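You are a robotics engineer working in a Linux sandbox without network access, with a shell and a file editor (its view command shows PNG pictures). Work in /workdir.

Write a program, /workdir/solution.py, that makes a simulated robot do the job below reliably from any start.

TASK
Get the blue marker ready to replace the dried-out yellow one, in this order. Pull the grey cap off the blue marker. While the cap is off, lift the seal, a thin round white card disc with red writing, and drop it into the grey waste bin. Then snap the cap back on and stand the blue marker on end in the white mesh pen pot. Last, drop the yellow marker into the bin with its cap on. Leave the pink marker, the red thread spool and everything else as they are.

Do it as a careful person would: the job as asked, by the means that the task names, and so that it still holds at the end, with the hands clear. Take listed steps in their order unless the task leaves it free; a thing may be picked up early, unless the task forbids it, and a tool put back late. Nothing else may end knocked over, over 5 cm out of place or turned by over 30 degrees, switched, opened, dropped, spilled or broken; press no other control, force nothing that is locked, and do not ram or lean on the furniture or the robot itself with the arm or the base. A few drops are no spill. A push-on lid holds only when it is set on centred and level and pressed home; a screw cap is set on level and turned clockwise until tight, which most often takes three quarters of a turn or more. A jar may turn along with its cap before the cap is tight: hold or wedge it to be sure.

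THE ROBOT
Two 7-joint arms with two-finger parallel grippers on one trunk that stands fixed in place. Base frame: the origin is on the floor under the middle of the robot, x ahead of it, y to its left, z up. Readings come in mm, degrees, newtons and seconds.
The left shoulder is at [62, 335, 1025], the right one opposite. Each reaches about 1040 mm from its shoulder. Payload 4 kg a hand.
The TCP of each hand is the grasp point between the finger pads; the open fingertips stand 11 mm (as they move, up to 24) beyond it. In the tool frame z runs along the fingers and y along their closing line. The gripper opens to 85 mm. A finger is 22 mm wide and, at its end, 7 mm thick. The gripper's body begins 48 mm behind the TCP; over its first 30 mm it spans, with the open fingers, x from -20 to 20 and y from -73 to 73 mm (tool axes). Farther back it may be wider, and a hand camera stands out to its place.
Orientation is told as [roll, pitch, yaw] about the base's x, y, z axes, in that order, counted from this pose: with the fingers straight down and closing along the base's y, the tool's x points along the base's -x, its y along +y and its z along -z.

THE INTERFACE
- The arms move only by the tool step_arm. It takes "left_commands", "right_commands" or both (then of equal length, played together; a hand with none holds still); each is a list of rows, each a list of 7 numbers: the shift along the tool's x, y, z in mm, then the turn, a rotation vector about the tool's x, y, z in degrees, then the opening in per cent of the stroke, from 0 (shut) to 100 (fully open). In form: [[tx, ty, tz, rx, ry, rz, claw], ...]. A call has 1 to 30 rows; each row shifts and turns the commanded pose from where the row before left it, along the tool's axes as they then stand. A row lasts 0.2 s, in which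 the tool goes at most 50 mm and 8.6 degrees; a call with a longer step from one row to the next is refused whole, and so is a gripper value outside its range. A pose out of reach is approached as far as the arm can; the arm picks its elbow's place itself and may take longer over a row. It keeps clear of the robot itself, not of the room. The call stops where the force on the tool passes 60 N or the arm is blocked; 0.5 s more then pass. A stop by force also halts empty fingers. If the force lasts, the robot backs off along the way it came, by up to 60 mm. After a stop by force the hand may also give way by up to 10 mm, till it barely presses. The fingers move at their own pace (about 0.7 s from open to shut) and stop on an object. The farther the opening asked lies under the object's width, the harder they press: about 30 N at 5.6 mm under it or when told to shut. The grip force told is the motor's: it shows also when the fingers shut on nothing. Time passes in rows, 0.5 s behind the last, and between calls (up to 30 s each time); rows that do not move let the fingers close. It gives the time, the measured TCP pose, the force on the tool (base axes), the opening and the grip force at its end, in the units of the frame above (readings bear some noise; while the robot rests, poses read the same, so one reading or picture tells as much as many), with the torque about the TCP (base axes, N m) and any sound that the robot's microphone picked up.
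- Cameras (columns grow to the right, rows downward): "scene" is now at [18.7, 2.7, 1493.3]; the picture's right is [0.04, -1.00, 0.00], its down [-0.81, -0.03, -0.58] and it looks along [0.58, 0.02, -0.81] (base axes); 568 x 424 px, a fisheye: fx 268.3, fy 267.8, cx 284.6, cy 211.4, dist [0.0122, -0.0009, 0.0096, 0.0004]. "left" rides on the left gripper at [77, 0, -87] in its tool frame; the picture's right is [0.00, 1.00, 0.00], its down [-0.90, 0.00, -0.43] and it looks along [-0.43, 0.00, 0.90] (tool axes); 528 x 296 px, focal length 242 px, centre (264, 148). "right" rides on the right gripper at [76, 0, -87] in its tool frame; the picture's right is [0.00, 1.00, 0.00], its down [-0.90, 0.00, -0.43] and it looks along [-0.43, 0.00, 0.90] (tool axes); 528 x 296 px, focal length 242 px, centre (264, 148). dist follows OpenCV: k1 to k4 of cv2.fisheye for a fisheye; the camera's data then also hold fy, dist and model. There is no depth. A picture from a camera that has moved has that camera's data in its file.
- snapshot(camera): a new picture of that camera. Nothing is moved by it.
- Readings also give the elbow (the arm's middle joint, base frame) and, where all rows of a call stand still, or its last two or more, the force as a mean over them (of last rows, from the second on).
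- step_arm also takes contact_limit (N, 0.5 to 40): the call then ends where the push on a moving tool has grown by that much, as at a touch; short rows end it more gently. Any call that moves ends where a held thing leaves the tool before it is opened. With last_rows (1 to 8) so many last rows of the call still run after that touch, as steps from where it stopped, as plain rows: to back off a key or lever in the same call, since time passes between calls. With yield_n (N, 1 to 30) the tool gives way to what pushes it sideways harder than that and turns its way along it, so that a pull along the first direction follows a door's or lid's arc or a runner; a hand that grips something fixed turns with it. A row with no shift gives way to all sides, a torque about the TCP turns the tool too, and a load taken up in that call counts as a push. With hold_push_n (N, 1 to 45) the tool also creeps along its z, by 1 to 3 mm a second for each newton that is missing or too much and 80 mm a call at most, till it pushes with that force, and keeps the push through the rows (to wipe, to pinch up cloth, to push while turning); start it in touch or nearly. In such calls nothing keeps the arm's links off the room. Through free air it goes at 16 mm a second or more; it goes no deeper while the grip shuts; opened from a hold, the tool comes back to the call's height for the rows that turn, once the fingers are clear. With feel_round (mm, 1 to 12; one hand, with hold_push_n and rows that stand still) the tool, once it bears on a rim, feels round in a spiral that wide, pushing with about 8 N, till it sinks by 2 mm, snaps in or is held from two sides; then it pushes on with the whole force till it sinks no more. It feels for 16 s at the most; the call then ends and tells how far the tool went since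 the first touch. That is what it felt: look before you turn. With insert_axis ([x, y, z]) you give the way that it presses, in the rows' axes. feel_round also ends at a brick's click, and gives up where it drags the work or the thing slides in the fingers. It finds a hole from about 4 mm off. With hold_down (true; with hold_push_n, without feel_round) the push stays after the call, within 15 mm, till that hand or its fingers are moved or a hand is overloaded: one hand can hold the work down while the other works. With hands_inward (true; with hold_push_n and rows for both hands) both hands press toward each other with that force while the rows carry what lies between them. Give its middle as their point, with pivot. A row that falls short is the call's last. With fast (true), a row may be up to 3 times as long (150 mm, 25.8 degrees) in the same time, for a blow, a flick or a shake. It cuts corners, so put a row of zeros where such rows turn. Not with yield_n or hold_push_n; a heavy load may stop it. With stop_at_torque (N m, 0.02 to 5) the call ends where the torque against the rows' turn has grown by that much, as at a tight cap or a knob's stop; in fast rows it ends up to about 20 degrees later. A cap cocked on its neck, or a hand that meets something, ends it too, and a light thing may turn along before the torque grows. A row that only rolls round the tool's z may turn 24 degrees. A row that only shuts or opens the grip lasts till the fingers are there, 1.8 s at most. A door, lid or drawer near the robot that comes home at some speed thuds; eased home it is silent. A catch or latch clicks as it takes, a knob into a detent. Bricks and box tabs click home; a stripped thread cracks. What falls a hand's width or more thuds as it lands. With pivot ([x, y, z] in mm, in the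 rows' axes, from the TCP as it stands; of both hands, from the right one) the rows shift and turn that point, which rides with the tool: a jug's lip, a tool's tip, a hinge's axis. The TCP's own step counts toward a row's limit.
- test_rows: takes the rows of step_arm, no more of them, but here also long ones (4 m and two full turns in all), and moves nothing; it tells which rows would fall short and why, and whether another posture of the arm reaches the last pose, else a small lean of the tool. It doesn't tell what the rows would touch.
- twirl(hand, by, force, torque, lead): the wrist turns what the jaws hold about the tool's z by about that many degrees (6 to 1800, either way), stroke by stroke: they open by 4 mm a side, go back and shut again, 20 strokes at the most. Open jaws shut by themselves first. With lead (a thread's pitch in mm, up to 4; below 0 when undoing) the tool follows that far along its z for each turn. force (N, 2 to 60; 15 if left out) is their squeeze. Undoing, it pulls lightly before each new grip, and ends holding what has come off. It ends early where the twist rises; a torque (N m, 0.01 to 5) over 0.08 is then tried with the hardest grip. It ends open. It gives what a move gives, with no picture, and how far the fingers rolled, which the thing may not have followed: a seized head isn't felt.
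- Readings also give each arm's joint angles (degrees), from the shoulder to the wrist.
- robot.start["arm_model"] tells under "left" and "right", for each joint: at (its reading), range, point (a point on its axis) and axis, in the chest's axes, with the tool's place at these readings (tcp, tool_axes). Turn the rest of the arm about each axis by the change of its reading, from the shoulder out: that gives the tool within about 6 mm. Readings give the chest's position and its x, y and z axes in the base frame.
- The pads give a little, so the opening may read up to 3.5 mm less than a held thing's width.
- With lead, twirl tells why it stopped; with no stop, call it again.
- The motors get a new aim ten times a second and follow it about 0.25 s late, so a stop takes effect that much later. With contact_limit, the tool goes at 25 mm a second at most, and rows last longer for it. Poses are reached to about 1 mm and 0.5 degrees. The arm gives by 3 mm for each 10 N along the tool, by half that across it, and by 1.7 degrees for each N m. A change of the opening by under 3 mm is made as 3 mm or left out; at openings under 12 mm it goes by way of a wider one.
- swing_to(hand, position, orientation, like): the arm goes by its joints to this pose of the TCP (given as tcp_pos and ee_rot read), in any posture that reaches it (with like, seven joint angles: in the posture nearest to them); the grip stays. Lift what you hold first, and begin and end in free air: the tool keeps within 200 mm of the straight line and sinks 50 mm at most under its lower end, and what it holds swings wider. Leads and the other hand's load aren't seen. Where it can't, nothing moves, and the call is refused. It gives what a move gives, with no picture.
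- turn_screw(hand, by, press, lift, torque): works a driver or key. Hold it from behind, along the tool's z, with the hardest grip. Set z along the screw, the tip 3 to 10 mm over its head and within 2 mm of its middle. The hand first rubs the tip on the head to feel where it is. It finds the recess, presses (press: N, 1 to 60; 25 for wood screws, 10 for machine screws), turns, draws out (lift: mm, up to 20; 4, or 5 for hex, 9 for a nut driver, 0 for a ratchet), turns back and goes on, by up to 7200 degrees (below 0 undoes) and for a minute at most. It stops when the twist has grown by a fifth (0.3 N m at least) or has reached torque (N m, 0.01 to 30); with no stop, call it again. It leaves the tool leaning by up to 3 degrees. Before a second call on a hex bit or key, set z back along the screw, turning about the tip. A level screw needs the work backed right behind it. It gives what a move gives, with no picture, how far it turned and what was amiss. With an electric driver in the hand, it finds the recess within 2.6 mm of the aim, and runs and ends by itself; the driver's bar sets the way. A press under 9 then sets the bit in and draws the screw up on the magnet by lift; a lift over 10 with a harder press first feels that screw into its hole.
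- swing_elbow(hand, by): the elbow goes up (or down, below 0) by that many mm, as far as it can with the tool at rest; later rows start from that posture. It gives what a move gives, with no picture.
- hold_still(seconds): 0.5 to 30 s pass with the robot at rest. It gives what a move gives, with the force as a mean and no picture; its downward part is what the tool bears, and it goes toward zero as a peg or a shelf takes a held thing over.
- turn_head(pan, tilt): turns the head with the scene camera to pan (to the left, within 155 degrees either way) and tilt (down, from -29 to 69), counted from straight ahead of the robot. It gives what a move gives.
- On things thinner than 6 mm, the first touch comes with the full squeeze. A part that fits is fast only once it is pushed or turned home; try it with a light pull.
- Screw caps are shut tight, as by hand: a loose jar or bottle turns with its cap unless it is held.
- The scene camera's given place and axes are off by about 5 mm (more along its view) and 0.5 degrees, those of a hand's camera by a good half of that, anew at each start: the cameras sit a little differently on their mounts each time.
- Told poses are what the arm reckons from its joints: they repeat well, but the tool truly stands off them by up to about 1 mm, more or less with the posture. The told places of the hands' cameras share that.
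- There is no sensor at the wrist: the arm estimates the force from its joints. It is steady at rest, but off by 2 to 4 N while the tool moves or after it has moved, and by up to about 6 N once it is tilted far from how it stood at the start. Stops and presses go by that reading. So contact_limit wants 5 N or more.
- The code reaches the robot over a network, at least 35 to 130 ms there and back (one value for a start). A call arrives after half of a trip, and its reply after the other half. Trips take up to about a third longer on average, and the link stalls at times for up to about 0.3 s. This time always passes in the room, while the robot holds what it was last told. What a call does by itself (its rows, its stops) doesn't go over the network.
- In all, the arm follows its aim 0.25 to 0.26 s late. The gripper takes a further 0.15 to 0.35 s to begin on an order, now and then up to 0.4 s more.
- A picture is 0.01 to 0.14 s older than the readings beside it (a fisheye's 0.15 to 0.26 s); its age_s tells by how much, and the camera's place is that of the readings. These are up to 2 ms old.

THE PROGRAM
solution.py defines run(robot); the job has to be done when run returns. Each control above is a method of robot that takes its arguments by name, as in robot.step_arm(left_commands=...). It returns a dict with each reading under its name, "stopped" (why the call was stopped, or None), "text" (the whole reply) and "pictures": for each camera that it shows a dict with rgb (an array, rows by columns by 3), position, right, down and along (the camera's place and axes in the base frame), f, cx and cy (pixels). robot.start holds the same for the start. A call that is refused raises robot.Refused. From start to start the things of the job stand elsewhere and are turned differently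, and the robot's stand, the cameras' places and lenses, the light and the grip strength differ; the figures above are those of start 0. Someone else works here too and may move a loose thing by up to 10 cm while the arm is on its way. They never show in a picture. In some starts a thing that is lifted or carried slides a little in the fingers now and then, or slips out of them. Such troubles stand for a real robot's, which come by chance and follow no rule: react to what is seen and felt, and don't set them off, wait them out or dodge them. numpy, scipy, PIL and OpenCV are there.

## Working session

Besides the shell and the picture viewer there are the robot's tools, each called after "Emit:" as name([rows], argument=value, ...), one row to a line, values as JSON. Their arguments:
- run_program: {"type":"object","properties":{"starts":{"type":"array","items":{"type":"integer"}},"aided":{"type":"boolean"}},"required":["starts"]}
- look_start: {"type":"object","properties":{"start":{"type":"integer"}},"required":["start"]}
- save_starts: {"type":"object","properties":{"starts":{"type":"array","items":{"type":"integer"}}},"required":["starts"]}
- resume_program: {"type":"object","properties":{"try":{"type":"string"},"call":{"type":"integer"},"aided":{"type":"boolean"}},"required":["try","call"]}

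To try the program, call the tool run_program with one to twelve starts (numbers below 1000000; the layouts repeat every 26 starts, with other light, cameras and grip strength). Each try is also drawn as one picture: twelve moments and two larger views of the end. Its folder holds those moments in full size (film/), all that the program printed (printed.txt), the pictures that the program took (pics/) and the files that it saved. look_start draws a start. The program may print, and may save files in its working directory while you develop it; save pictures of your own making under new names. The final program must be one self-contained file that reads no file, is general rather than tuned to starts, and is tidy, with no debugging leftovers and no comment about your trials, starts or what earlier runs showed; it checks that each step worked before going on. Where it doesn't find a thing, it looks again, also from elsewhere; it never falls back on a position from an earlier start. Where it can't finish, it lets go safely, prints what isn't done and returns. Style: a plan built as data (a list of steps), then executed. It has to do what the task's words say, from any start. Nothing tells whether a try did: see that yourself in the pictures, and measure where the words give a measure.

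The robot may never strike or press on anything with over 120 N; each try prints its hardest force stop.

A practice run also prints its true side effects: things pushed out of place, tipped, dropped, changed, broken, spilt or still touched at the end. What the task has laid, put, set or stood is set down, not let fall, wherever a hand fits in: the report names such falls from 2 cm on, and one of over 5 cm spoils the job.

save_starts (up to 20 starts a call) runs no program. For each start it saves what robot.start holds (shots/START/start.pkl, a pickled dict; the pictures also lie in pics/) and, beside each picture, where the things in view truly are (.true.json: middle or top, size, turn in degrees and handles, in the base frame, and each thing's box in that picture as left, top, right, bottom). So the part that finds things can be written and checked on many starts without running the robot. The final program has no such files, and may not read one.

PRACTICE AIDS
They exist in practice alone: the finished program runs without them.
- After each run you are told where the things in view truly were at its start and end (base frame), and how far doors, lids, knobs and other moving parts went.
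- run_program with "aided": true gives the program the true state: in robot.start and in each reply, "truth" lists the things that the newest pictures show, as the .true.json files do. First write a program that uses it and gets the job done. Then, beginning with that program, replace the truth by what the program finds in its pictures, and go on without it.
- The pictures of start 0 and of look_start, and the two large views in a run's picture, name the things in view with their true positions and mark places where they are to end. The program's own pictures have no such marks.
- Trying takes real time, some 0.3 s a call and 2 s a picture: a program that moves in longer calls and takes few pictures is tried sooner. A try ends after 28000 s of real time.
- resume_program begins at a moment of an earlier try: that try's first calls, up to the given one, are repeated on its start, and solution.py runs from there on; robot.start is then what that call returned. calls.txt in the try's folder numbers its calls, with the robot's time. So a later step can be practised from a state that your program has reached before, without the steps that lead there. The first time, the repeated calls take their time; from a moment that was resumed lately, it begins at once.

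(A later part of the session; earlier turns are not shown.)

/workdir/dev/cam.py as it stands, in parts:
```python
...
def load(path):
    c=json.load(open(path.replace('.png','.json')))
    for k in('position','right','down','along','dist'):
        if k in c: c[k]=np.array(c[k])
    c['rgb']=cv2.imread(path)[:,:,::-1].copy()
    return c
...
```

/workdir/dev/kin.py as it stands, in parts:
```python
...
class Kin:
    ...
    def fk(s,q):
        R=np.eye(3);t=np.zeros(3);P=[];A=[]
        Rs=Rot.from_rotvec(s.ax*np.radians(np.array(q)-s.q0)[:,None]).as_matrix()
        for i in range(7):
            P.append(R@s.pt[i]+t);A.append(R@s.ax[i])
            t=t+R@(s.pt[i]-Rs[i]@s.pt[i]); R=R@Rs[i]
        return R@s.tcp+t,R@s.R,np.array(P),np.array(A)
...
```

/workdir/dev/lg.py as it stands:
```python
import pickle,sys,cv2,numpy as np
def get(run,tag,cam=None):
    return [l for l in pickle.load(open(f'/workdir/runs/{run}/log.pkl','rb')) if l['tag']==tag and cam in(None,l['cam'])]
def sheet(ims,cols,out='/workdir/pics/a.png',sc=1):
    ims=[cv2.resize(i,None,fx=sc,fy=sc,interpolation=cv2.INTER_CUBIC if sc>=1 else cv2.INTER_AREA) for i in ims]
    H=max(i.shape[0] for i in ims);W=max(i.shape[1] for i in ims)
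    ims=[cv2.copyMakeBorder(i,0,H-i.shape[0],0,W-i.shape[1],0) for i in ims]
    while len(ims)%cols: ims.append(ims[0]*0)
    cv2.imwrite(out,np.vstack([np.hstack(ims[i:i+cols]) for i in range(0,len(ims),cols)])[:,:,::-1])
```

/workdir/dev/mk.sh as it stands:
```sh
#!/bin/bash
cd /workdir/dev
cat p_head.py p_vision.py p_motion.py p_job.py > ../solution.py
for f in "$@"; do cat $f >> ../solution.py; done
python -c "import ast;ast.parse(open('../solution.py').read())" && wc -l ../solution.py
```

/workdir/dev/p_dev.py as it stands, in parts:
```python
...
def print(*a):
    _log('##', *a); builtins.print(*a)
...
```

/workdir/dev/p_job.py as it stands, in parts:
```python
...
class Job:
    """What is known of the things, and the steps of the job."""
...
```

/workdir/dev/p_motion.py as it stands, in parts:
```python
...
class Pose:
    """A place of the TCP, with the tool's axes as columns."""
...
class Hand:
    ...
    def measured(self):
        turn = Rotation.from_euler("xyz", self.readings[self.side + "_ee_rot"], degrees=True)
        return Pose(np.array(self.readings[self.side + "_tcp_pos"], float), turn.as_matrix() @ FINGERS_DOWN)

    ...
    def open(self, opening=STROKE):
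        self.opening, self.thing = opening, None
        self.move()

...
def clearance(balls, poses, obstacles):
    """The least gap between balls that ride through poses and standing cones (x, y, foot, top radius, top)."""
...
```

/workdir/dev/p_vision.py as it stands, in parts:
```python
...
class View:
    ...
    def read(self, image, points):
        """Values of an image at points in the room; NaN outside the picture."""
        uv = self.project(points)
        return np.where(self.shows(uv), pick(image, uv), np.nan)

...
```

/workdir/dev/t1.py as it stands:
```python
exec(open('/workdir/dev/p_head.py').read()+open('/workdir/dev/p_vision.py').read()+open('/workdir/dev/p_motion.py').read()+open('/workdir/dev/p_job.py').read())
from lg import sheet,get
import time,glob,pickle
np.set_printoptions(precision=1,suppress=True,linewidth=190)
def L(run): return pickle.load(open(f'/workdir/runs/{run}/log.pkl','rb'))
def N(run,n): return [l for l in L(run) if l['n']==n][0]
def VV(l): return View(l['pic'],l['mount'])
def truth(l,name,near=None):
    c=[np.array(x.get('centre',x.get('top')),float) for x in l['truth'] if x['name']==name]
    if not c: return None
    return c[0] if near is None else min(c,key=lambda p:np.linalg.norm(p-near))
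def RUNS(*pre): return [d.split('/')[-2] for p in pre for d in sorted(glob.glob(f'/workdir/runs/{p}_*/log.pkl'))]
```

Emit:
run_program(starts=[300,301,302,303,304,305,306,307,308,309,310,311])

```text
start 300: the program ran to its end; ended at 153 s after 143 calls; force stops 0; side effects: none; picture: runs/031_start300/film.png
truly, at the start (base frame, mm): marker middle [600.0, -152.0, 768.0], turned -90.0 degrees; round greeting topper middle [600.0, -10.0, 803.0], turned -90.0 degrees; pen pot top [494.0, -533.0, 764.0], turned 152.0 degrees; marker middle [580.0, 88.0, 768.0], turned -90.0 degrees
truly, at the end (base frame, mm): marker middle [496.0, -536.0, 829.0], turned 86.0 degrees; round greeting topper middle [513.0, 341.0, 764.0], turned -110.0 degrees; bin top [539.0, 345.0, 764.0], turned 17.0 degrees; pen pot top [494.0, -533.0, 764.0], turned 152.0 degrees; marker middle [546.0, 347.0, 772.0], turned -92.0 degrees; marker cap middle [496.0, -536.0, 886.0], turned 86.0 degrees; waste bin middle [539.0, 345.0, 895.0], turned 17.0 degrees; pen pot middle [494.0, -533.0, 809.0], turned 152.0 degrees
truly, parts that move: gift box lip turns from 0 (shut) to 36 (open) degrees: -0 at the start, -0 to -0 on the way, -0 at the end; tapered flap turns from 90 (shut) to -2 (open) degrees: -2 at the start, -2 to -2 on the way, -2 at the end; gift box side turns from 0 (shut) to 10 (open) degrees: 0 at the start, 0 to 0 on the way, 0 at the end; square flap turns from 90 (shut) to 6 (open) degrees: 6 at the start, 6 to 6 on the way, 6 at the end; rhinestone pack end turns from -30 (shut) to 30 (open) degrees: 16.5 at the start, 16.5 to 16.5 on the way, 16.5 at the end; gift box lip turns from 0 (shut) to 36 (open) degrees: -0 at the start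, -0 to -0 on the way, -0 at the end; card blank front turns from 0 (shut) to 150 (open) degrees: 30 at the start, 30 to 30 on the way, 30 at the end
Could not snap the cap back on: stopped in row 2 (left hand): the arm was blocked (upper arm on something outside); the commanded pose is now the measured one.
The job is done.

start 301: the program ran to its end; ended at 149 s after 129 calls; force stops 0; side effects: none; picture: runs/031_start301/film.png
truly, at the start (base frame, mm): marker middle [600.0, -202.0, 768.0], turned -90.0 degrees; round greeting topper middle [600.0, -60.0, 803.0], turned -90.0 degrees; pen pot top [514.0, -447.0, 764.0], turned 5.0 degrees; marker middle [580.0, 38.0, 768.0], turned -90.0 degrees
truly, at the end (base frame, mm): marker middle [516.0, -450.0, 829.0], turned 96.0 degrees; round greeting topper middle [591.0, 359.0, 764.0], turned -67.0 degrees; bin top [538.0, 357.0, 764.0], turned -20.0 degrees; pen pot top [514.0, -447.0, 764.0], turned 5.0 degrees; marker middle [546.0, 357.0, 772.0], turned -85.0 degrees; marker cap middle [516.0, -450.0, 886.0], turned 96.0 degrees; waste bin middle [538.0, 357.0, 895.0], turned -20.0 degrees; pen pot middle [514.0, -447.0, 809.0], turned 5.0 degrees
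truly, parts that move: gift box lip turns from 0 (shut) to 36 (open) degrees: -0 at the start, -0 to -0 on the way, -0 at the end; tapered flap turns from 90 (shut) to -2 (open) degrees: -2 at the start, -2 to -2 on the way, -2 at the end; gift box side turns from 0 (shut) to 10 (open) degrees: 0 at the start, 0 to 0 on the way, 0 at the end; square flap turns from 90 (shut) to 6 (open) degrees: 6 at the start, 6 to 6 on the way, 6 at the end; rhinestone pack end turns from -30 (shut) to 30 (open) degrees: 16.5 at the start, 16.5 to 16.5 on the way, 16.5 at the end; gift box lip turns from 0 (shut) to 36 (open) degrees: -0 at the start, -0 to -0 on the way, -0 at the end; gift box lip turns from 0 (shut) to 36 (open) degrees: -0 at the start, -0 to -0 on the way, -0 at the end; card blank front turns from 0 (shut) to 150 (open) degrees: 30 at the start, 30 to 30 on the way, 30 at the end
The job is done.

start 302: the program ran to its end; ended at 136 s after 124 calls; force stops 0; side effects: none; picture: runs/031_start302/film.png
truly, at the start (base frame, mm): marker middle [600.0, -202.0, 768.0], turned -90.0 degrees; round greeting topper middle [600.0, -60.0, 803.0], turned -90.0 degrees; pen pot top [670.0, -436.0, 764.0], turned 163.0 degrees; marker middle [580.0, 38.0, 768.0], turned -90.0 degrees; waste bin middle [560.0, 250.0, 895.0], turned -90.0 degrees
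truly, at the end (base frame, mm): marker middle [670.0, -442.0, 829.0], turned 100.0 degrees; round greeting topper middle [519.0, 257.0, 764.0], turned 109.0 degrees; bin top [560.0, 250.0, 764.0], turned -90.0 degrees; pen pot top [670.0, -436.0, 764.0], turned 163.0 degrees; marker middle [599.0, 245.0, 772.0], turned 165.0 degrees; marker cap middle [670.0, -442.0, 886.0], turned 100.0 degrees; waste bin middle [560.0, 250.0, 895.0], turned -90.0 degrees; pen pot middle [670.0, -436.0, 809.0], turned 163.0 degrees
truly, parts that move: gift box lip turns from 0 (shut) to 36 (open) degrees: -0 at the start, -0 to -0 on the way, -0 at the end; tapered flap turns from 90 (shut) to -2 (open) degrees: -2 at the start, -2 to -2 on the way, -2 at the end; gift box side turns from 0 (shut) to 10 (open) degrees: 0 at the start, 0 to 0 on the way, 0 at the end; square flap turns from 90 (shut) to 6 (open) degrees: 6 at the start, 6 to 6 on the way, 6 at the end; rhinestone pack end turns from -30 (shut) to 30 (open) degrees: 16.5 at the start, 16.5 to 16.5 on the way, 16.5 at the end; gift box lip turns from 0 (shut) to 36 (open) degrees: -0 at the start, -0 to -0 on the way, -0 at the end; gift box lip turns from 0 (shut) to 36 (open) degrees: -0 at the start, -0 to -0 on the way, -0 at the end
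The job is done.

start 303: the program ran to its end; ended at 144 s after 128 calls; force stops 0; side effects: none; picture: runs/031_start303/film.png
truly, at the start (base frame, mm): marker middle [650.0, -202.0, 768.0], turned -90.0 degrees; round greeting topper middle [650.0, -60.0, 803.0], turned -90.0 degrees; pen pot top [592.0, -458.0, 764.0], turned -112.0 degrees; marker middle [630.0, 38.0, 768.0], turned -90.0 degrees; waste bin middle [581.0, 261.0, 895.0], turned 95.0 degrees
truly, at the end (base frame, mm): marker middle [595.0, -461.0, 829.0], turned 97.0 degrees; round greeting topper middle [559.0, 261.0, 764.0], turned -117.0 degrees; bin top [581.0, 261.0, 764.0], turned 95.0 degrees; pen pot top [592.0, -458.0, 764.0], turned -112.0 degrees; marker middle [587.0, 252.0, 772.0], turned -98.0 degrees; marker cap middle [595.0, -461.0, 886.0], turned 97.0 degrees; waste bin middle [581.0, 261.0, 895.0], turned 95.0 degrees; pen pot middle [592.0, -458.0, 809.0], turned -112.0 degrees
truly, parts that move: gift box lip turns from 0 (shut) to 36 (open) degrees: -0 at the start, -0 to -0 on the way, -0 at the end; tapered flap turns from 90 (shut) to -2 (open) degrees: -2 at the start, -2 to -2 on the way, -2 at the end; gift box side turns from 0 (shut) to 10 (open) degrees: 0 at the start, 0 to 0 on the way, 0 at the end; square flap turns from 90 (shut) to 6 (open) degrees: 6 at the start, 6 to 6 on the way, 6 at the end; rhinestone pack end turns from -30 (shut) to 30 (open) degrees: 16.5 at the start, 16.5 to 16.5 on the way, 16.5 at the end; gift box lip turns from 0 (shut) to 36 (open) degrees: -0 at the start, -0 to -0 on the way, -0 at the end; gift box lip turns from 0 (shut) to 36 (open) degrees: -0 at the start, -0 to -0 on the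 way, -0 at the end; card blank front turns from 0 (shut) to 150 (open) degrees: 30 at the start, 30 to 30 on the way, 30 at the end
The job is done.

start 304: the program ran to its end; ended at 146 s after 127 calls; force stops 0; side effects: none; picture: runs/031_start304/film.png
truly, at the start (base frame, mm): marker middle [550.0, -152.0, 768.0], turned -90.0 degrees; round greeting topper middle [550.0, -10.0, 803.0], turned -90.0 degrees; pen pot top [500.0, -533.0, 764.0], turned -116.0 degrees; marker middle [530.0, 88.0, 768.0], turned -90.0 degrees
truly, at the end (base frame, mm): marker middle [502.0, -532.0, 829.0], turned 86.0 degrees; round greeting topper middle [490.0, 322.0, 764.0], turned -111.0 degrees; bin top [521.0, 325.0, 764.0], turned -96.0 degrees; pen pot top [500.0, -533.0, 764.0], turned -116.0 degrees; marker middle [525.0, 333.0, 772.0], turned -165.0 degrees; marker cap middle [502.0, -532.0, 886.0], turned 86.0 degrees; waste bin middle [521.0, 325.0, 895.0], turned -96.0 degrees; pen pot middle [500.0, -533.0, 809.0], turned -116.0 degrees
truly, parts that move: gift box lip turns from 0 (shut) to 36 (open) degrees: -0 at the start, -0 to -0 on the way, -0 at the end; tapered flap turns from 90 (shut) to -2 (open) degrees: -2 at the start, -2 to -2 on the way, -2 at the end; gift box side turns from 0 (shut) to 10 (open) degrees: 0 at the start, 0 to 0 on the way, 0 at the end; square flap turns from 90 (shut) to 6 (open) degrees: 6 at the start, 6 to 6 on the way, 6 at the end; rhinestone pack end turns from -30 (shut) to 30 (open) degrees: 16.5 at the start, 16.5 to 16.5 on the way, 16.5 at the end; gift box lip turns from 0 (shut) to 36 (open) degrees: -0 at the start, -0 to -0 on the way, -0 at the end; gift box lip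 turns from 0 (shut) to 36 (open) degrees: -0 at the start, -0 to -0 on the way, -0 at the end
The job is done.

start 305: the program ran to its end; ended at 137 s after 126 calls; force stops 0; side effects: none; picture: runs/031_start305/film.png
truly, at the start (base frame, mm): marker middle [600.0, -152.0, 768.0], turned -90.0 degrees; round greeting topper middle [600.0, -10.0, 803.0], turned -90.0 degrees; pen pot top [590.0, -502.0, 764.0], turned -109.0 degrees; marker middle [580.0, 88.0, 768.0], turned -90.0 degrees; waste bin middle [560.0, 300.0, 895.0], turned -90.0 degrees
truly, at the end (base frame, mm): marker middle [592.0, -503.0, 829.0], turned 93.0 degrees; round greeting topper middle [527.0, 301.0, 764.0], turned -114.0 degrees; bin top [560.0, 300.0, 764.0], turned -90.0 degrees; pen pot top [590.0, -502.0, 764.0], turned -109.0 degrees; marker middle [586.0, 296.0, 772.0], turned -102.0 degrees; marker cap middle [592.0, -503.0, 886.0], turned 92.0 degrees; waste bin middle [560.0, 300.0, 895.0], turned -90.0 degrees; pen pot middle [590.0, -502.0, 809.0], turned -109.0 degrees
truly, parts that move: gift box lip turns from 0 (shut) to 36 (open) degrees: -0 at the start, -0 to -0 on the way, -0 at the end; tapered flap turns from 90 (shut) to -2 (open) degrees: -2 at the start, -2 to -2 on the way, -2 at the end; gift box side turns from 0 (shut) to 10 (open) degrees: 0 at the start, 0 to 0 on the way, 0 at the end; square flap turns from 90 (shut) to 6 (open) degrees: 6 at the start, 6 to 6 on the way, 6 at the end; rhinestone pack end turns from -30 (shut) to 30 (open) degrees: 16.5 at the start, 16.5 to 16.5 on the way, 16.5 at the end; gift box lip turns from 0 (shut) to 36 (open) degrees: -0 at the start, -0 to -0 on the way, -0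 at the end; gift box lip turns from 0 (shut) to 36 (open) degrees: -0 at the start, -0 to -0 on the way, -0 at the end; card blank front turns from 0 (shut) to 150 (open) degrees: 30 at the start, 30 to 30 on the way, 30 at the end
The job is done.

start 306: the program ran to its end; ended at 167 s after 150 calls; force stops 0; side effects: none; picture: runs/031_start306/film.png
truly, at the start (base frame, mm): marker middle [600.0, -102.0, 768.0], turned -90.0 degrees; round greeting topper middle [600.0, 40.0, 803.0], turned -90.0 degrees; pen pot top [628.0, -320.0, 764.0], turned 121.0 degrees; marker middle [580.0, 138.0, 768.0], turned -90.0 degrees
truly, at the end (base frame, mm): marker middle [630.0, -324.0, 829.0], turned 112.0 degrees; round greeting topper middle [552.0, 396.0, 764.0], turned -100.0 degrees; bin top [568.0, 402.0, 764.0], turned 86.0 degrees; pen pot top [628.0, -320.0, 764.0], turned 121.0 degrees; marker middle [550.0, 400.0, 772.0], turned -173.0 degrees; marker cap middle [630.0, -324.0, 886.0], turned 112.0 degrees; waste bin middle [568.0, 402.0, 895.0], turned 86.0 degrees; pen pot middle [628.0, -320.0, 809.0], turned 121.0 degrees
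truly, parts that move: gift box lip turns from 0 (shut) to 36 (open) degrees: -0 at the start, -0 to -0 on the way, -0 at the end; tapered flap turns from 90 (shut) to -2 (open) degrees: -2 at the start, -2 to -2 on the way, -2 at the end; gift box side turns from 0 (shut) to 10 (open) degrees: 0 at the start, 0 to 0 on the way, 0 at the end; square flap turns from 90 (shut) to 6 (open) degrees: 6 at the start, 6 to 6 on the way, 6 at the end; rhinestone pack end turns from -30 (shut) to 30 (open) degrees: 16.5 at the start, 16.5 to 16.5 on the way, 16.5 at the end; gift box lip turns from 0 (shut) to 36 (open) degrees: -0 at the start, -0 to -0 on the way, -0 at the end; gift box lip turns from 0 (shut) to 36 (open) degrees: -0 at the start, -0 to -0 on the way, -0 at the end; card blank front turns from 0 (shut) to 150 (open) degrees: 30 at the start, 30 to 30 on the way, 30 at the end
The job is done.

start 307: the program ran to its end; ended at 135 s after 129 calls; force stops 0; side effects: none; picture: runs/031_start307/film.png
truly, at the start (base frame, mm): marker middle [650.0, -152.0, 768.0], turned -90.0 degrees; round greeting topper middle [650.0, -10.0, 803.0], turned -90.0 degrees; pen pot top [543.0, -477.0, 764.0], turned 162.0 degrees; marker middle [630.0, 88.0, 768.0], turned -90.0 degrees
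truly, at the end (base frame, mm): marker middle [545.0, -479.0, 829.0], turned 94.0 degrees; round greeting topper middle [593.0, 299.0, 764.0], turned -115.0 degrees; bin top [610.0, 300.0, 764.0], turned -90.0 degrees; pen pot top [543.0, -477.0, 764.0], turned 162.0 degrees; marker middle [649.0, 307.0, 772.0], turned -15.0 degrees; marker cap middle [545.0, -479.0, 886.0], turned 94.0 degrees; waste bin middle [610.0, 300.0, 895.0], turned -90.0 degrees; pen pot middle [543.0, -477.0, 809.0], turned 162.0 degrees
truly, parts that move: gift box lip turns from 0 (shut) to 36 (open) degrees: -0 at the start, -0 to -0 on the way, -0 at the end; tapered flap turns from 90 (shut) to -2 (open) degrees: -2 at the start, -2 to -2 on the way, -2 at the end; gift box side turns from 0 (shut) to 10 (open) degrees: 0 at the start, 0 to 0 on the way, 0 at the end; square flap turns from 90 (shut) to 6 (open) degrees: 6 at the start, 6 to 6 on the way, 6 at the end; rhinestone pack end turns from -30 (shut) to 30 (open) degrees: 16.5 at the start, 16.5 to 16.5 on the way, 16.5 at the end; gift box lip turns from 0 (shut) to 36 (open) degrees: -0 at the start, -0 to -0 on the way, -0 at the end; gift box lip turns from 0 (shut) to 36 (open) degrees: -0 at the start, -0 to -0 on the way, -0 at the end
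The job is done.

start 308: the program ran to its end; ended at 146 s after 124 calls; force stops 0; side effects: none; picture: runs/031_start308/film.png
truly, at the start (base frame, mm): marker middle [650.0, -152.0, 768.0], turned -90.0 degrees; round greeting topper middle [650.0, -10.0, 803.0], turned -90.0 degrees; pen pot top [539.0, -407.0, 764.0], turned 145.0 degrees; marker middle [630.0, 88.0, 768.0], turned -90.0 degrees; waste bin middle [575.0, 297.0, 895.0], turned -90.0 degrees
truly, at the end (base frame, mm): marker middle [540.0, -409.0, 829.0], turned 101.0 degrees; round greeting topper middle [540.0, 294.0, 764.0], turned -156.0 degrees; bin top [575.0, 297.0, 764.0], turned -90.0 degrees; pen pot top [539.0, -407.0, 764.0], turned 145.0 degrees; marker middle [616.0, 307.0, 772.0], turned 169.0 degrees; marker cap middle [540.0, -409.0, 886.0], turned 101.0 degrees; waste bin middle [575.0, 297.0, 895.0], turned -90.0 degrees; pen pot middle [539.0, -407.0, 809.0], turned 145.0 degrees
truly, parts that move: gift box lip turns from 0 (shut) to 36 (open) degrees: -0 at the start, -0 to -0 on the way, -0 at the end; tapered flap turns from 90 (shut) to -2 (open) degrees: -2 at the start, -2 to -2 on the way, -2 at the end; gift box side turns from 0 (shut) to 10 (open) degrees: 0 at the start, 0 to 0 on the way, 0 at the end; square flap turns from 90 (shut) to 6 (open) degrees: 6 at the start, 6 to 6 on the way, 6 at the end; rhinestone pack end turns from -30 (shut) to 30 (open) degrees: 16.5 at the start, 16.5 to 16.5 on the way, 16.5 at the end; gift box lip turns from 0 (shut) to 36 (open) degrees: -0 at the start, -0 to -0 on the way, -0 at the end; gift box lip turns from 0 (shut) to 36 (open) degrees: -0 at the start, -0 to -0 on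 the way, -0 at the end; card blank front turns from 0 (shut) to 150 (open) degrees: 30 at the start, 30 to 30 on the way, 30 at the end
Could not drop the seal into the bin: stopped in row 14 (left hand): the held thing left the tool; the commanded pose is now the measured one.
The job is done.

start 309: the program ran to its end; ended at 179 s after 147 calls; force stops 0; side effects: none; picture: runs/031_start309/film.png
truly, at the start (base frame, mm): marker middle [600.0, -152.0, 768.0], turned -90.0 degrees; round greeting topper middle [600.0, -10.0, 803.0], turned -90.0 degrees; pen pot top [621.0, -393.0, 764.0], turned -179.0 degrees; marker middle [580.0, 88.0, 768.0], turned -90.0 degrees
truly, at the end (base frame, mm): marker middle [621.0, -389.0, 829.0], turned 104.0 degrees; round greeting topper middle [552.0, 330.0, 764.0], turned -89.0 degrees; bin top [567.0, 333.0, 764.0], turned 92.0 degrees; pen pot top [621.0, -393.0, 764.0], turned -179.0 degrees; marker middle [514.0, 335.0, 772.0], turned -175.0 degrees; marker cap middle [621.0, -389.0, 886.0], turned 104.0 degrees; waste bin middle [567.0, 333.0, 895.0], turned 92.0 degrees; pen pot middle [621.0, -393.0, 809.0], turned -179.0 degrees
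truly, parts that move: gift box lip turns from 0 (shut) to 36 (open) degrees: -0 at the start, -0 to -0 on the way, -0 at the end; tapered flap turns from 90 (shut) to -2 (open) degrees: -2 at the start, -2 to -2 on the way, -2 at the end; square flap turns from 90 (shut) to 6 (open) degrees: 6 at the start, 6 to 6 on the way, 6 at the end; gift box side turns from 0 (shut) to 10 (open) degrees: 0 at the start, 0 to 0 on the way, 0 at the end; gift box lip turns from 0 (shut) to 36 (open) degrees: -0 at the start, -0 to -0 on the way, -0 at the end; rhinestone pack end turns from -30 (shut) to 30 (open) degrees: 16.5 at the start, 16.5 to 16.5 on the way, 16.5 at the end; gift box lip turns from 0 (shut) to 36 (open) degrees: -0 at the start, -0 to -0 on the way, -0 at the end
The job is done.

start 310: the program ran to its end; ended at 186 s after 168 calls; force stops 0; side effects: none; picture: runs/031_start310/film.png
truly, at the start (base frame, mm): marker middle [600.0, -102.0, 768.0], turned -90.0 degrees; round greeting topper middle [600.0, 40.0, 803.0], turned -90.0 degrees; pen pot top [553.0, -303.0, 764.0], turned -103.0 degrees; marker middle [580.0, 138.0, 768.0], turned -90.0 degrees
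truly, at the end (base frame, mm): marker middle [555.0, -304.0, 829.0], turned 68.0 degrees; round greeting topper middle [488.0, 466.0, 764.0], turned -97.0 degrees; bin top [528.0, 478.0, 764.0], turned 77.0 degrees; pen pot top [553.0, -303.0, 764.0], turned -103.0 degrees; marker middle [509.0, 489.0, 772.0], turned -6.0 degrees; marker cap middle [555.0, -304.0, 886.0], turned 114.0 degrees; pen pot middle [553.0, -303.0, 809.0], turned -103.0 degrees; waste bin middle [528.0, 478.0, 895.0], turned 77.0 degrees
truly, parts that move: gift box lip turns from 0 (shut) to 36 (open) degrees: -0 at the start, -0 to -0 on the way, -0 at the end; tapered flap turns from 90 (shut) to -2 (open) degrees: -2 at the start, -2 to -2 on the way, -2 at the end; gift box side turns from 0 (shut) to 10 (open) degrees: 0 at the start, 0 to 0 on the way, 0 at the end; square flap turns from 90 (shut) to 6 (open) degrees: 6 at the start, 6 to 6 on the way, 6 at the end; rhinestone pack end turns from -30 (shut) to 30 (open) degrees: 16.5 at the start, 16.5 to 16.5 on the way, 16.5 at the end; gift box lip turns from 0 (shut) to 36 (open) degrees: -0 at the start, -0 to -0 on the way, -0 at the end; gift box lip turns from 0 (shut) to 36 (open) degrees: -0 at the start, -0 to -0 on the way, -0 at the end; card blank front turns from 0 (shut) to 150 (open) degrees: 30 at the start, 30 to 30 on the way, 30 at the end
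Could not snap the cap back on: the fingers missed the blue marker.
The job is done.

start 311: the program ran to its end; ended at 342 s after 288 calls; force stops 0; side effects: topper on the floor; picture: runs/031_start311/film.png
truly, at the start (base frame, mm): marker middle [650.0, -152.0, 768.0], turned -90.0 degrees; round greeting topper middle [650.0, -10.0, 803.0], turned -90.0 degrees; pen pot top [675.0, -340.0, 764.0], turned 73.0 degrees; marker middle [630.0, 88.0, 768.0], turned -90.0 degrees
truly, at the end (base frame, mm): marker middle [555.0, -130.0, 768.0], turned -90.0 degrees; round greeting topper middle [272.0, 328.0, 0.0], turned -111.0 degrees; pen pot top [675.0, -340.0, 764.0], turned 73.0 degrees; marker middle [630.0, 88.0, 768.0], turned -90.0 degrees; waste bin middle [626.0, 303.0, 895.0], turned 0.0 degrees; pen pot middle [675.0, -340.0, 809.0], turned 73.0 degrees; marker cap middle [554.0, -237.0, 768.0], turned -90.0 degrees
truly, parts that move: gift box lip turns from 0 (shut) to 36 (open) degrees: -0 at the start, -0 to -0 on the way, -0 at the end; tapered flap turns from 90 (shut) to -2 (open) degrees: -2 at the start, -2 to -2 on the way, -2 at the end; square flap turns from 90 (shut) to 6 (open) degrees: 6 at the start, 6 to 6 on the way, 6 at the end; gift box side turns from 0 (shut) to 10 (open) degrees: 0 at the start, 0 to 0 on the way, 0 at the end; gift box lip turns from 0 (shut) to 36 (open) degrees: -0 at the start, -0 to -0 on the way, -0 at the end; rhinestone pack end turns from -30 (shut) to 30 (open) degrees: 16.5 at the start, 16.5 to 16.5 on the way, 16.5 at the end; gift box lip turns from 0 (shut) to 36 (open) degrees: -0 at the start, -0 to -0 on the way, -0 at the end
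Could not drop the seal into the bin: stopped in row 1 (left hand): the held thing left the tool; the commanded pose is now the measured one.
Could not drop the seal into the bin: the seal is nowhere to be seen.
Could not drop the seal into the bin: the seal is nowhere to be seen.
Could not drop the seal into the bin: the seal is nowhere to be seen.
Could not drop the seal into the bin: the seal is nowhere to be seen.
Could not drop the seal into the bin: the seal is nowhere to be seen.
Could not drop the seal into the bin: the seal is nowhere to be seen.
Could not drop the seal into the bin: the seal is nowhere to be seen.
Could not drop the seal into the bin: the seal is nowhere to be seen.
Could not drop the seal into the bin: the seal is nowhere to be seen.
Not done: drop the seal into the bin; snap the cap back on; stand the blue marker in the pen pot; drop the yellow marker into the bin.
```

```bash
cd /workdir/runs; ls 031_start300 031_start300/film; ls 031_start300/pics | head -5; sed -n 44,62p 031_start300/calls.txt; echo; sed -n 60,80p 031_start311/calls.txt; grep -c . 031_start310/calls.txt; grep -l "blocked" */log.txt
```

```text
031_start300:
calls.txt
film
film.png
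pics
printed.txt
solution.py

031_start300/film:
00_0s.png
01_10s.png
02_28s.png
03_40s.png
04_51s.png
05_63s.png
06_75s.png
07_93s.png
08_105s.png
09_119s.png
10_145s.png
11_153s.png
000_left.json
000_left.png
000_right.json
000_right.png
000_scene.json
44 45.1 s test_rows
45 48.8 s step_arm
46 48.8 s test_rows
47 50.6 s step_arm
48 50.7 s snapshot
49 51.9 s step_arm
50 53.4 s step_arm
51 54.4 s step_arm
52 54.5 s test_rows
53 55.2 s step_arm
54 55.3 s snapshot
55 56.4 s turn_head
56 56.5 s snapshot
57 56.6 s test_rows
58 56.7 s test_rows
59 56.8 s test_rows
60 56.8 s test_rows
61 60.5 s step_arm
62 60.6 s snapshot

60 85.8 s test_rows
61 88.2 s step_arm
62 88.4 s snapshot
63 90.0 s step_arm
64 91.5 s step_arm
65 93.5 s step_arm
66 93.7 s test_rows
67 93.8 s test_rows
68 97.2 s step_arm
69 97.3 s test_rows
70 99.2 s step_arm
71 99.4 s snapshot
72 100.5 s step_arm
73 101.9 s step_arm
74 103.4 s step_arm
75 105.0 s step_arm
76 105.2 s test_rows
77 107.6 s step_arm
78 109.2 s swing_to
79 109.4 s test_rows
80 111.8 s step_arm
168
```

View /workdir/runs/031_start300/film.png

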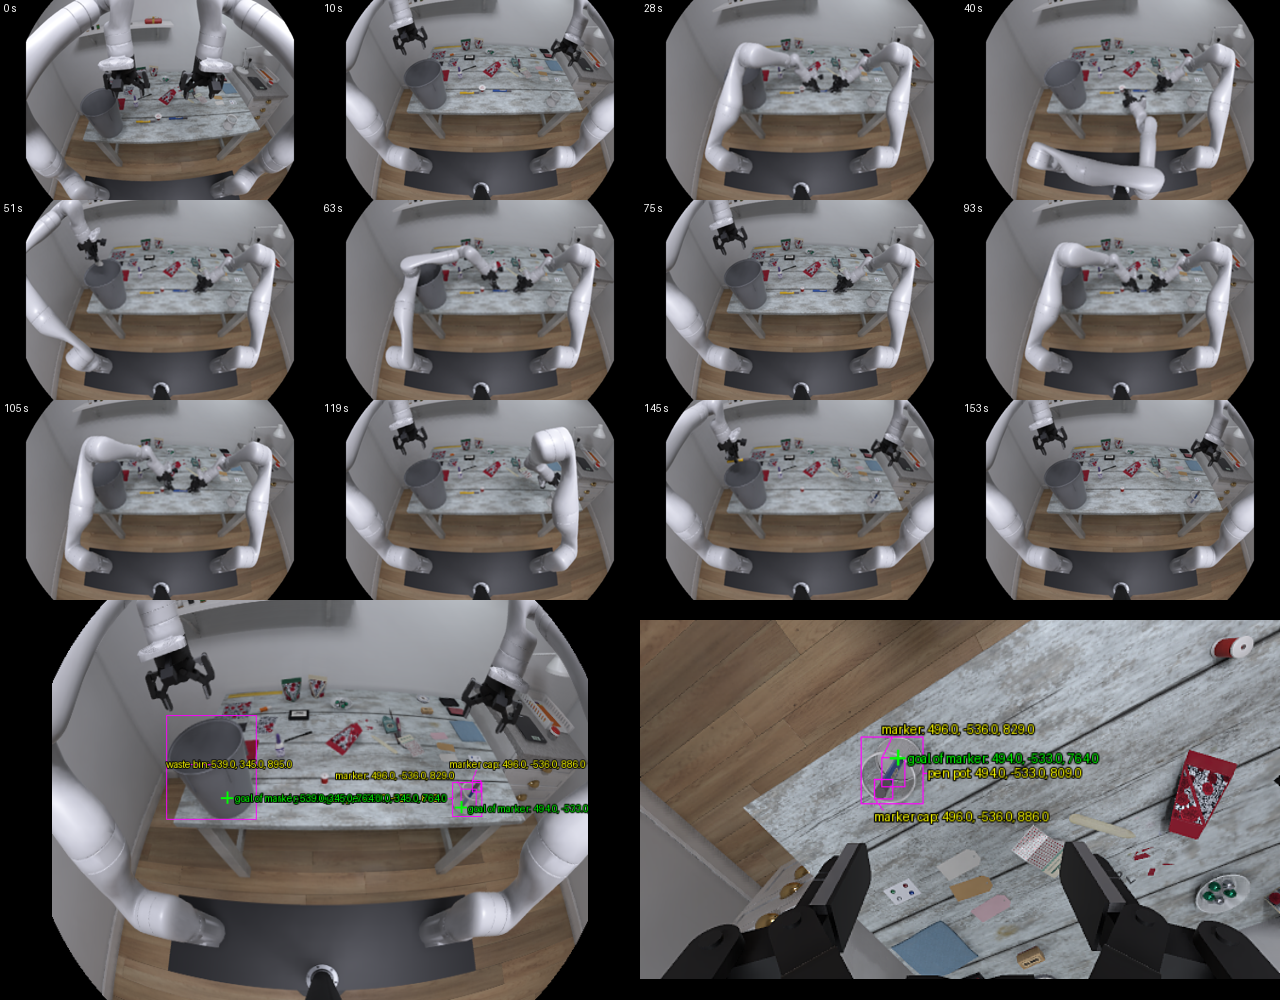

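```bash
cd /workdir/dev; cat kin.py | head -40; python - <<'E'
import pickle,numpy as np
s=pickle.load(open(sorted(__import__('glob').glob('/workdir/shots/*/start.pkl'))[0],'rb'))
print([k for k in s if k!='pictures'])
print(s['arm_model']['left'])
E
```

```text
import numpy as np,pickle
from scipy.spatial.transform import Rotation as Rot
from scipy.optimize import least_squares
from base0 import *
class Kin:
    def __init__(s,start,h):
        m=start['arm_model'][h]; C=np.array(start['chest axes']).T; o=np.array(start['chest position'])
        s.q0=np.array(m['at']); s.rng=np.array(m['range']); s.pt=np.array(m['point'])@C.T+o
        s.ax=np.array(m['axis'])@C.T; s.ax/=np.linalg.norm(s.ax,axis=1)[:,None]
        s.tcp=C@np.array(m['tcp'])+o; s.R=C@np.array(m['tool_axes']).T
    def fk(s,q):
        R=np.eye(3);t=np.zeros(3);P=[];A=[]
        Rs=Rot.from_rotvec(s.ax*np.radians(np.array(q)-s.q0)[:,None]).as_matrix()
        for i in range(7):
            P.append(R@s.pt[i]+t);A.append(R@s.ax[i])
            t=t+R@(s.pt[i]-Rs[i]@s.pt[i]); R=R@Rs[i]
        return R@s.tcp+t,R@s.R,np.array(P),np.array(A)
    def jac(s,q):
        p,R,P,A=s.fk(q)
        return p,R,np.vstack([np.cross(A,p-P).T,A.T*300])*np.pi/180
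    def track(s,q,p,R,n=40):
        q=np.array(q,float);p0,R0_,_,_=s.fk(q); rv=Rot.from_matrix(R@R0_.T).as_rotvec(); out=[]
        for i in range(1,n+1):
            pt=p0+(np.array(p)-p0)*i/n; Rt=Rot.from_rotvec(rv*i/n).as_matrix()@R0_
            for _ in range(3):
                a,Ra,J=s.jac(q)
                q=q+np.linalg.pinv(J)@np.r_[pt-a,300*Rot.from_matrix(Rt@Ra.T).as_rotvec()]
            out.append(q.copy())
        return np.array(out)
    def ik(s,p,R,like,w=np.ones(7)):
        def f(q):
            a,Ra,_,_=s.fk(q)
            return np.r_[np.array(p)-a,300*Rot.from_matrix(R@Ra.T).as_rotvec(),0.02*w*(q-like)]
        r=least_squares(f,np.clip(like,s.rng[:,0]+6,s.rng[:,1]-6),bounds=(s.rng[:,0]+5,s.rng[:,1]-5))
        return r.x,np.linalg.norm(r.fun[:6])
['stopped', 'text', 'clock', 'left_tcp_pos', 'left_ee_rot', 'left_ft_force', 'left_moment', 'left_grip_width', 'left_gripper_force', 'left_joint angles', 'left_elbow', 'right_tcp_pos', 'right_ee_rot', 'right_ft_force', 'right_moment', 'right_grip_width', 'right_gripper_force', 'right_joint angles', 'right_elbow', 'chest position', 'chest axes', 'head pan, tilt', 'arm_model']
{'at': [25.87, 6.78, -8.3, 62.76, 1.08, 110.51, 146.21], 'range': [[-175.0, 175.0], [-126.0, 126.0], [-175.0, 175.0], [2.0, 145.0], [-175.0, 175.0], [-117.0, 117.0], [-175.0, 175.0]], 'point': [[60.0, 330.0, -128.4], [62.3, 334.8, 0.0], [87.5, 329.7, 208.9], [106.3, 313.6, 417.9], [265.0, 199.9, 491.1], [347.4, 144.7, 528.3], [347.4, 144.5, 360.8]], 'axis': [[0.0, 0.0, -1.0], [0.4363, 0.8998, 0.0], [0.1062, -0.0515, 0.993], [0.5607, 0.8278, -0.017], [0.7787, -0.5202, 0.3507], [0.5553, 0.8316, 0.0005], [0.0007, 0.0002, -1.0]], 'slides': [False, False, False, False, False, False, False], 'tcp': [347.5, 144.6, 218.8], 'tool_axes': [[-1.0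, -0.001, -0.0007], [-0.001, 1.0, 0.0002], [0.0007, 0.0002, -1.0]]}
```

```bash
cd /workdir/dev; python - <<'E'
import cv2,numpy as np,glob
from lg import sheet
ims=[cv2.imread(f)[:,:,::-1] for r in ('031_start310','031_start311') for f in sorted(glob.glob(f'/workdir/runs/{r}/film/*.png'))[2:8]]
print([f.split('/')[-1] for r in ('031_start310','031_start311') for f in sorted(glob.glob(f'/workdir/runs/{r}/film/*.png'))[2:8]])
sheet(ims,3,sc=0.8)
E
```

```text
['02_24s.png', '03_46s.png', '04_64s.png', '05_82s.png', '06_88s.png', '07_108s.png', '02_82s.png', '03_113s.png', '04_151s.png', '05_174s.png', '06_190s.png', '07_236s.png']
```

View /workdir/pics/a.png

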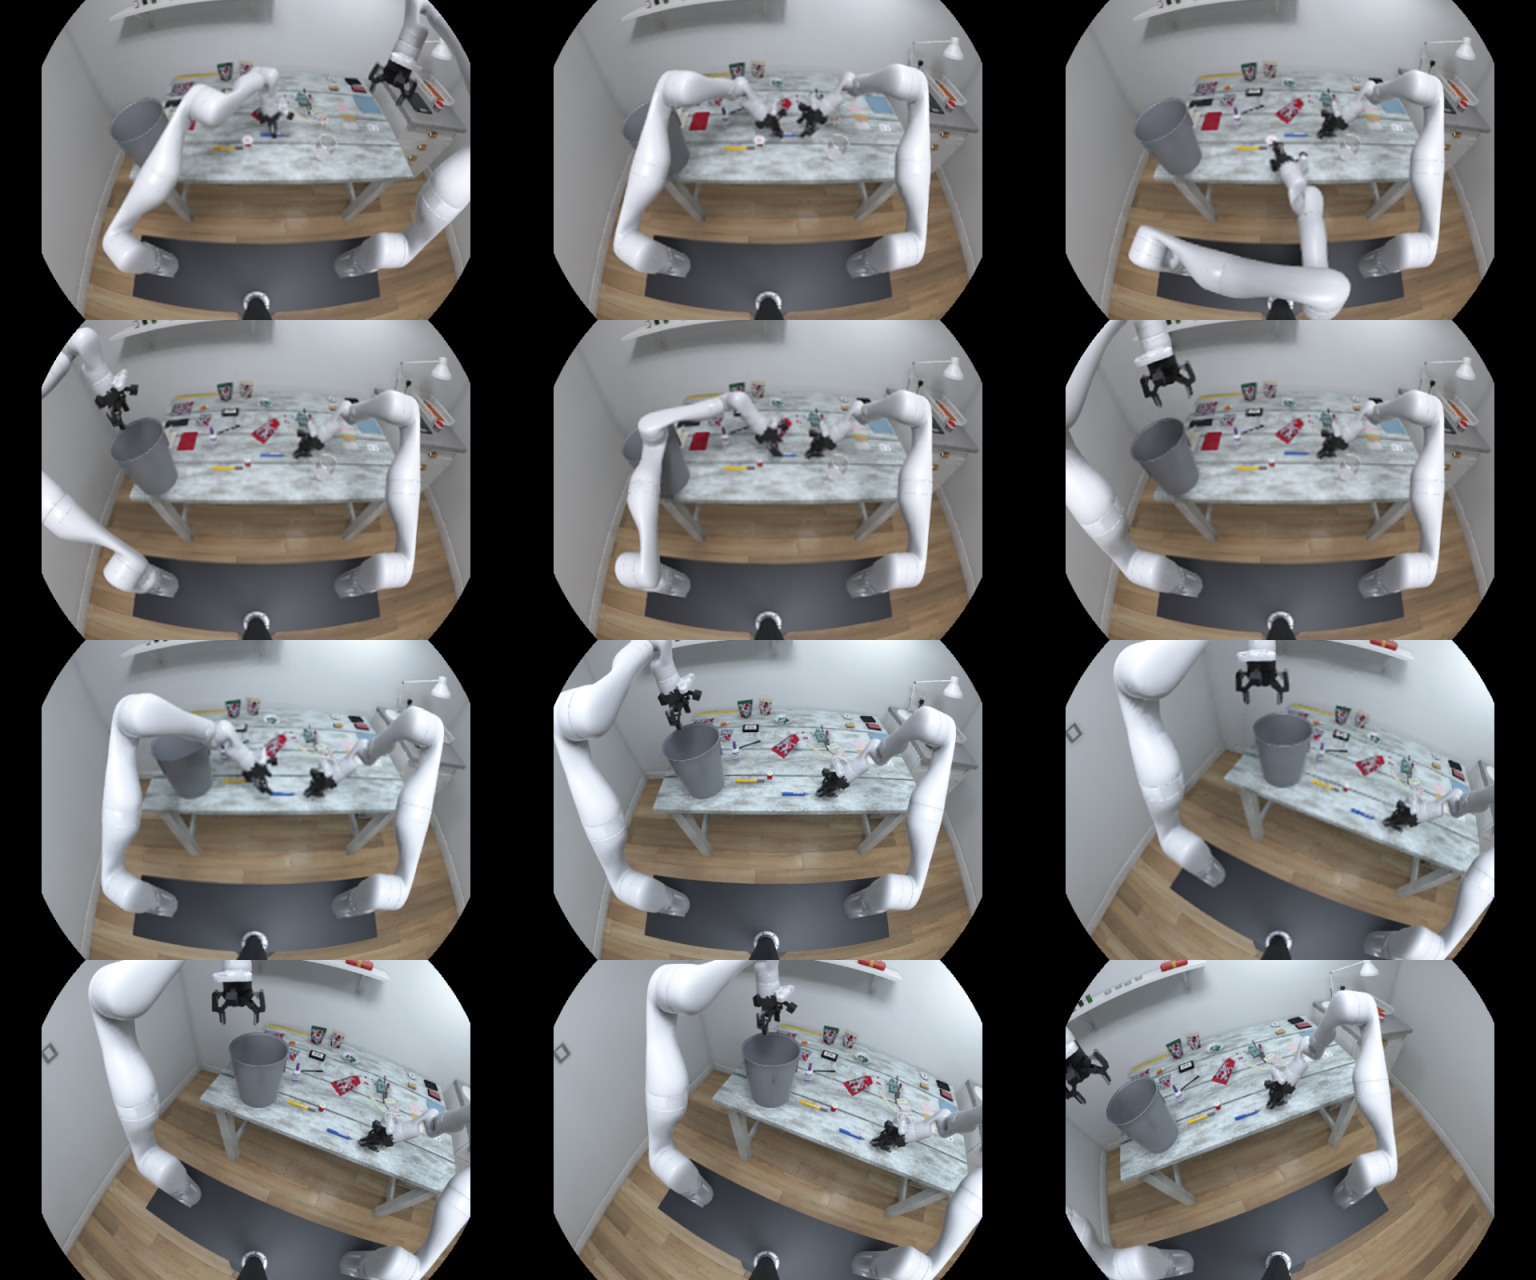

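```bash
cd /workdir/dev; cat > t47.py <<'E'
import sys,re
from kin import Kin
exec(open('t1.py').read())
st=pickle.load(open(sorted(glob.glob('/workdir/shots/*/start.pkl'))[0],'rb'))
K={h[0]:Kin(st,h) for h in ('left','right')}
def gaps(h,q,obst):
    _,_,P,_=K[h].fk(q); t=np.linspace(0,1,12)[:,None]
    pts=np.vstack([P[1]+(P[3]-P[1])*t,P[3]+(P[5]-P[3])*t])
    return clearance(np.c_[pts,np.full(24,48)],[Pose(np.zeros(3),np.eye(3))],obst),P[3]
rows=[]
for r in RUNS(*sys.argv[1:]):
    txt=open(f'/workdir/runs/{r}/log.txt').read(); b=None
    for l in L(r):
        b=truth(l,'waste bin') if l['truth'] else None
        if b is not None: break
    if b is None: continue
    best={}
    for m in re.finditer(r'^(\d+) ([lr]) (\S+) .*? q \[([^\]]*)\]',txt,re.M):
        if m[2]!='l': continue
        q=np.array(m[4].split(),float); g,e=gaps('l',q,[(b[0],b[1],92,120,1030)])
        k='<'.join(m[3].split('<')[-2:])
        rows.append((g,r,m[1],m[3],q,e,b[:2]))
rows.sort(key=lambda x:x[0]); seen=set(); n=0
for x in rows:
    if x[1] in seen: continue
    seen.add(x[1]); n+=1
    print('%.0f'%x[0],x[1],x[2],x[3][:34],x[4].astype(int),np.round(x[5]).astype(int),x[6])
    if n>=16: break
E
python t47.py 017 018 019 022 024 025 026 027
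```

```text
-6 025_start148 134 take<recap<_run [175 -79 107  83  63  42  22] [ 472  352 1111] [521. 325.]
21 017_start104 205 open<let_go<recap [  9  73 -46  55  15  45  61] [ 457  275 1152] [610. 300.]
25 018_start201 81 open<let_go<recap [  7  68 -44  68  14  36  57] [ 447  290 1187] [560. 300.]
25 017_start123 128 take<recap [  7  68 -45  70  16  35  56] [ 447  290 1187] [560. 300.]
25 019_start120 397 take<recap [ 17  68 -33  61  -1  38  65] [ 434  222 1186] [560. 250.]
31 017_start125 124 take<recap [ 12  70 -35  56   0  44  68] [ 447  254 1172] [610. 300.]
32 026_start152 187 let_go<recap<_run [ 29  44  10  95 -61  45 113] [ 319  193 1327] [575. 297.]
32 026_start151 257 take<recap<_run [ 14  60 -20  74 -25  41  93] [ 414  248 1237] [610. 300.]
34 025_start151 135 let_go<recap<_run [ 27  52  13  76 -54  59 110] [ 359  184 1283] [610. 300.]
37 027_start154 151 take<recap [174 -77 117  64  36  48  54] [ 468  358 1125] [528. 464.]
37 022_start134 137 take<recap [ 21  71 -23  46 -12  49  71] [ 433  193 1164] [567. 264.]
38 025_start147 121 take<uncap<_run [ 28  78  -2  25 -32  62  73] [ 426  142 1113] [581. 261.]
39 019_start130 230 take<recap [ 14  68 -28  56  -9  45  73] [ 439  242 1185] [610. 300.]
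42 018_start206 104 slide_seal<free_seal<pinch_seal [ 12  40   9 104  -9  37  92] [ 327  279 1347] [528. 464.]
44 019_start127 143 slide_seal<free_seal<pinch_seal [ 20  35   2 116  -3  30  74] [ 289  252 1369] [567. 333.]
45 017_start121 74 shut<take<recap [ 25  69 -10  49 -28  49  78] [ 418  169 1177] [581. 261.]
```

```bash
cd /workdir/runs; ls 031_start311/pics | grep png | sed -n 14,24p | tr '\n' ' '; awk '$2>85 && $2<102' 031_start310/calls.txt | tr '\n' ';'; cd ../dev; cat > x5.py <<'E'

def _run(robot):
    job = Job(robot); Lh = job.left; Lh.opening = 0
    def where(tag):
        r = robot.snapshot(camera='left'); s = [t for t in r['truth'] if 'topper' in t['name']]
        m = Lh.measured
        print(tag, m.place, Lh.width, Lh.readings['left_joint angles'], s and (s[0]['centre'], s[0].get('tilt'), (np.array(s[0]['centre']) - m.place) @ m.axes))
    print(robot.start['text'][-300:])
    where('now')
    for k in range(3):
        robot.hold_still(seconds=0.5); where('later')
E
./mk.sh p_dev.py x5.py
```

```text
045_left.png 053_right.png 057_right.png 061_right.png 069_left.png 073_left.png 084_left.png 096_left.png 098_scene.png 101_left.png 108_left.png 83 86.9 s step_arm;84 87.0 s snapshot;85 88.5 s step_arm;86 88.6 s snapshot;87 90.2 s step_arm;88 91.6 s step_arm;89 93.0 s step_arm;90 94.3 s step_arm;91 95.8 s step_arm;92 97.4 s step_arm;93 97.5 s test_rows;94 100.8 s step_arm;1440 ../solution.py
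```

Emit:
resume_program(try="031_start311", call=70, aided=true)

```text
start 311: the program ran to its end; ended at 103 s after 7 calls; force stops 0; side effects: topper on the floor; blue marker/cap is still touched; picture: runs/032_start311/film.png
truly, at the start (base frame, mm): marker middle [650.0, -152.0, 768.0], turned -90.0 degrees; round greeting topper middle [650.0, -10.0, 803.0], turned -90.0 degrees; pen pot top [675.0, -340.0, 764.0], turned 73.0 degrees; marker middle [630.0, 88.0, 768.0], turned -90.0 degrees
truly, at the end (base frame, mm): marker middle [555.0, -130.0, 768.0], turned -90.0 degrees; bin top [626.0, 303.0, 764.0], turned 0.0 degrees; marker middle [630.0, 88.0, 768.0], turned -90.0 degrees; marker cap middle [554.0, -237.0, 768.0], turned -16.0 degrees; pen pot middle [675.0, -340.0, 809.0], turned 73.0 degrees; thread spool middle [650.0, -10.0, 781.0], turned -90.0 degrees; waste bin middle [626.0, 303.0, 895.0], turned 0.0 degrees; bone folder middle [865.0, -267.0, 763.0], turned -139.0 degrees; rhinestone pack end middle [823.0, -410.0, 766.0], turned to 16.5 degrees (shut -30.0, open 30.0); gift box lip middle [845.0, -94.0, 783.0], turned to -0.0 degrees (shut 0.0, open 36.0); unfinished gift box middle [858.0, -117.0, 780.0], turned 44.0 degrees; pack of red rhinestones middle [875.0, -384.0, 771.0], turned -64.0 degrees; tapered flap middle [902.0, -152.0, 815.0], turned to -2.0 degrees (shut 90.0, open -2.0); gift box lip middle [871.0, -69.0, 783.0], turned to -0.0 degrees (shut 0.0, open 36.0); glue bottle middle [790.0, 165.0, 816.0], turned -70.0 degrees; gift tag middle [800.0, -560.0, 760.0], turned -86.0 degrees
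truly, parts that move: gift box lip turns from 0 (shut) to 36 (open) degrees: -0 at the start, -0 to -0 on the way, -0 at the end; tapered flap turns from 90 (shut) to -2 (open) degrees: -2 at the start, -2 to -2 on the way, -2 at the end; square flap turns from 90 (shut) to 6 (open) degrees: 6 at the start, 6 to 6 on the way, 6 at the end; gift box side turns from 0 (shut) to 10 (open) degrees: 0 at the start, 0 to 0 on the way, 0 at the end; rhinestone pack end turns from -30 (shut) to 30 (open) degrees: 16.5 at the start, 16.5 to 16.5 on the way, 16.5 at the end; gift box lip turns from 0 (shut) to 36 (open) degrees: -0 at the start, -0 to -0 on the way, -0 at the end
right_joint angles: [-13.3, 50.1, -4.5, 94.8, -41.8, 50.7, 131.8]
right_elbow: [373.0, -410.0, 1294.9]
left joints allow a turn about the tool's z of: [80.0, -300.0]
chest position: [-0.1, 0.0, 1024.8]
chest axes: [[1.0, 0.0, 0.0001], [0.0, 1.0, 0.0], [-0.0001, 0.0, 1.0]]
head pan, tilt: [0.0, 55.0]
now [ 625.2  304.  1130.5] 0.0 [16.1, 29.1, 27.9, 55.3, -15.5, 88.3, 100.1] ([381.0, 320.0, 943.0], 65, array([ -2.8, 274.3, 140.7]))
later [ 625.2  304.  1130.5] 0.0 [16.1, 29.1, 27.9, 55.3, -15.5, 88.3, 100.1] ([272.0, 328.0, 0.0], 0, array([ -10.9,  550.4, 1048.9]))
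later [ 625.2  304.  1130.5] 0.0 [16.1, 29.1, 27.9, 55.3, -15.5, 88.3, 100.1] ([272.0, 328.0, 0.0], 0, array([ -10.9,  550.4, 1048.9]))
later [ 625.2  304.  1130.5] 0.0 [16.1, 29.1, 27.9, 55.3, -15.5, 88.3, 100.1] ([272.0, 328.0, 0.0], 0, array([ -10.9,  550.4, 1048.9]))
```

```bash
cd /workdir/dev; cat > x5.py <<'E'

def _run(robot):
    job = Job(robot); Lh = job.left
    r = robot.snapshot(camera='left'); r2 = robot.snapshot(camera='scene')
    print(Lh.measured.place, Lh.width, Lh.readings['left_joint angles'], Lh.readings['left_elbow'], Lh.readings['left_ft_force'], [(t['name'], t.get('centre')) for t in r['truth'] + r2['truth'] if t['name'] in ('marker', 'waste bin')])
E
./mk.sh p_dev.py x5.py
```

```text
1434 ../solution.py
```

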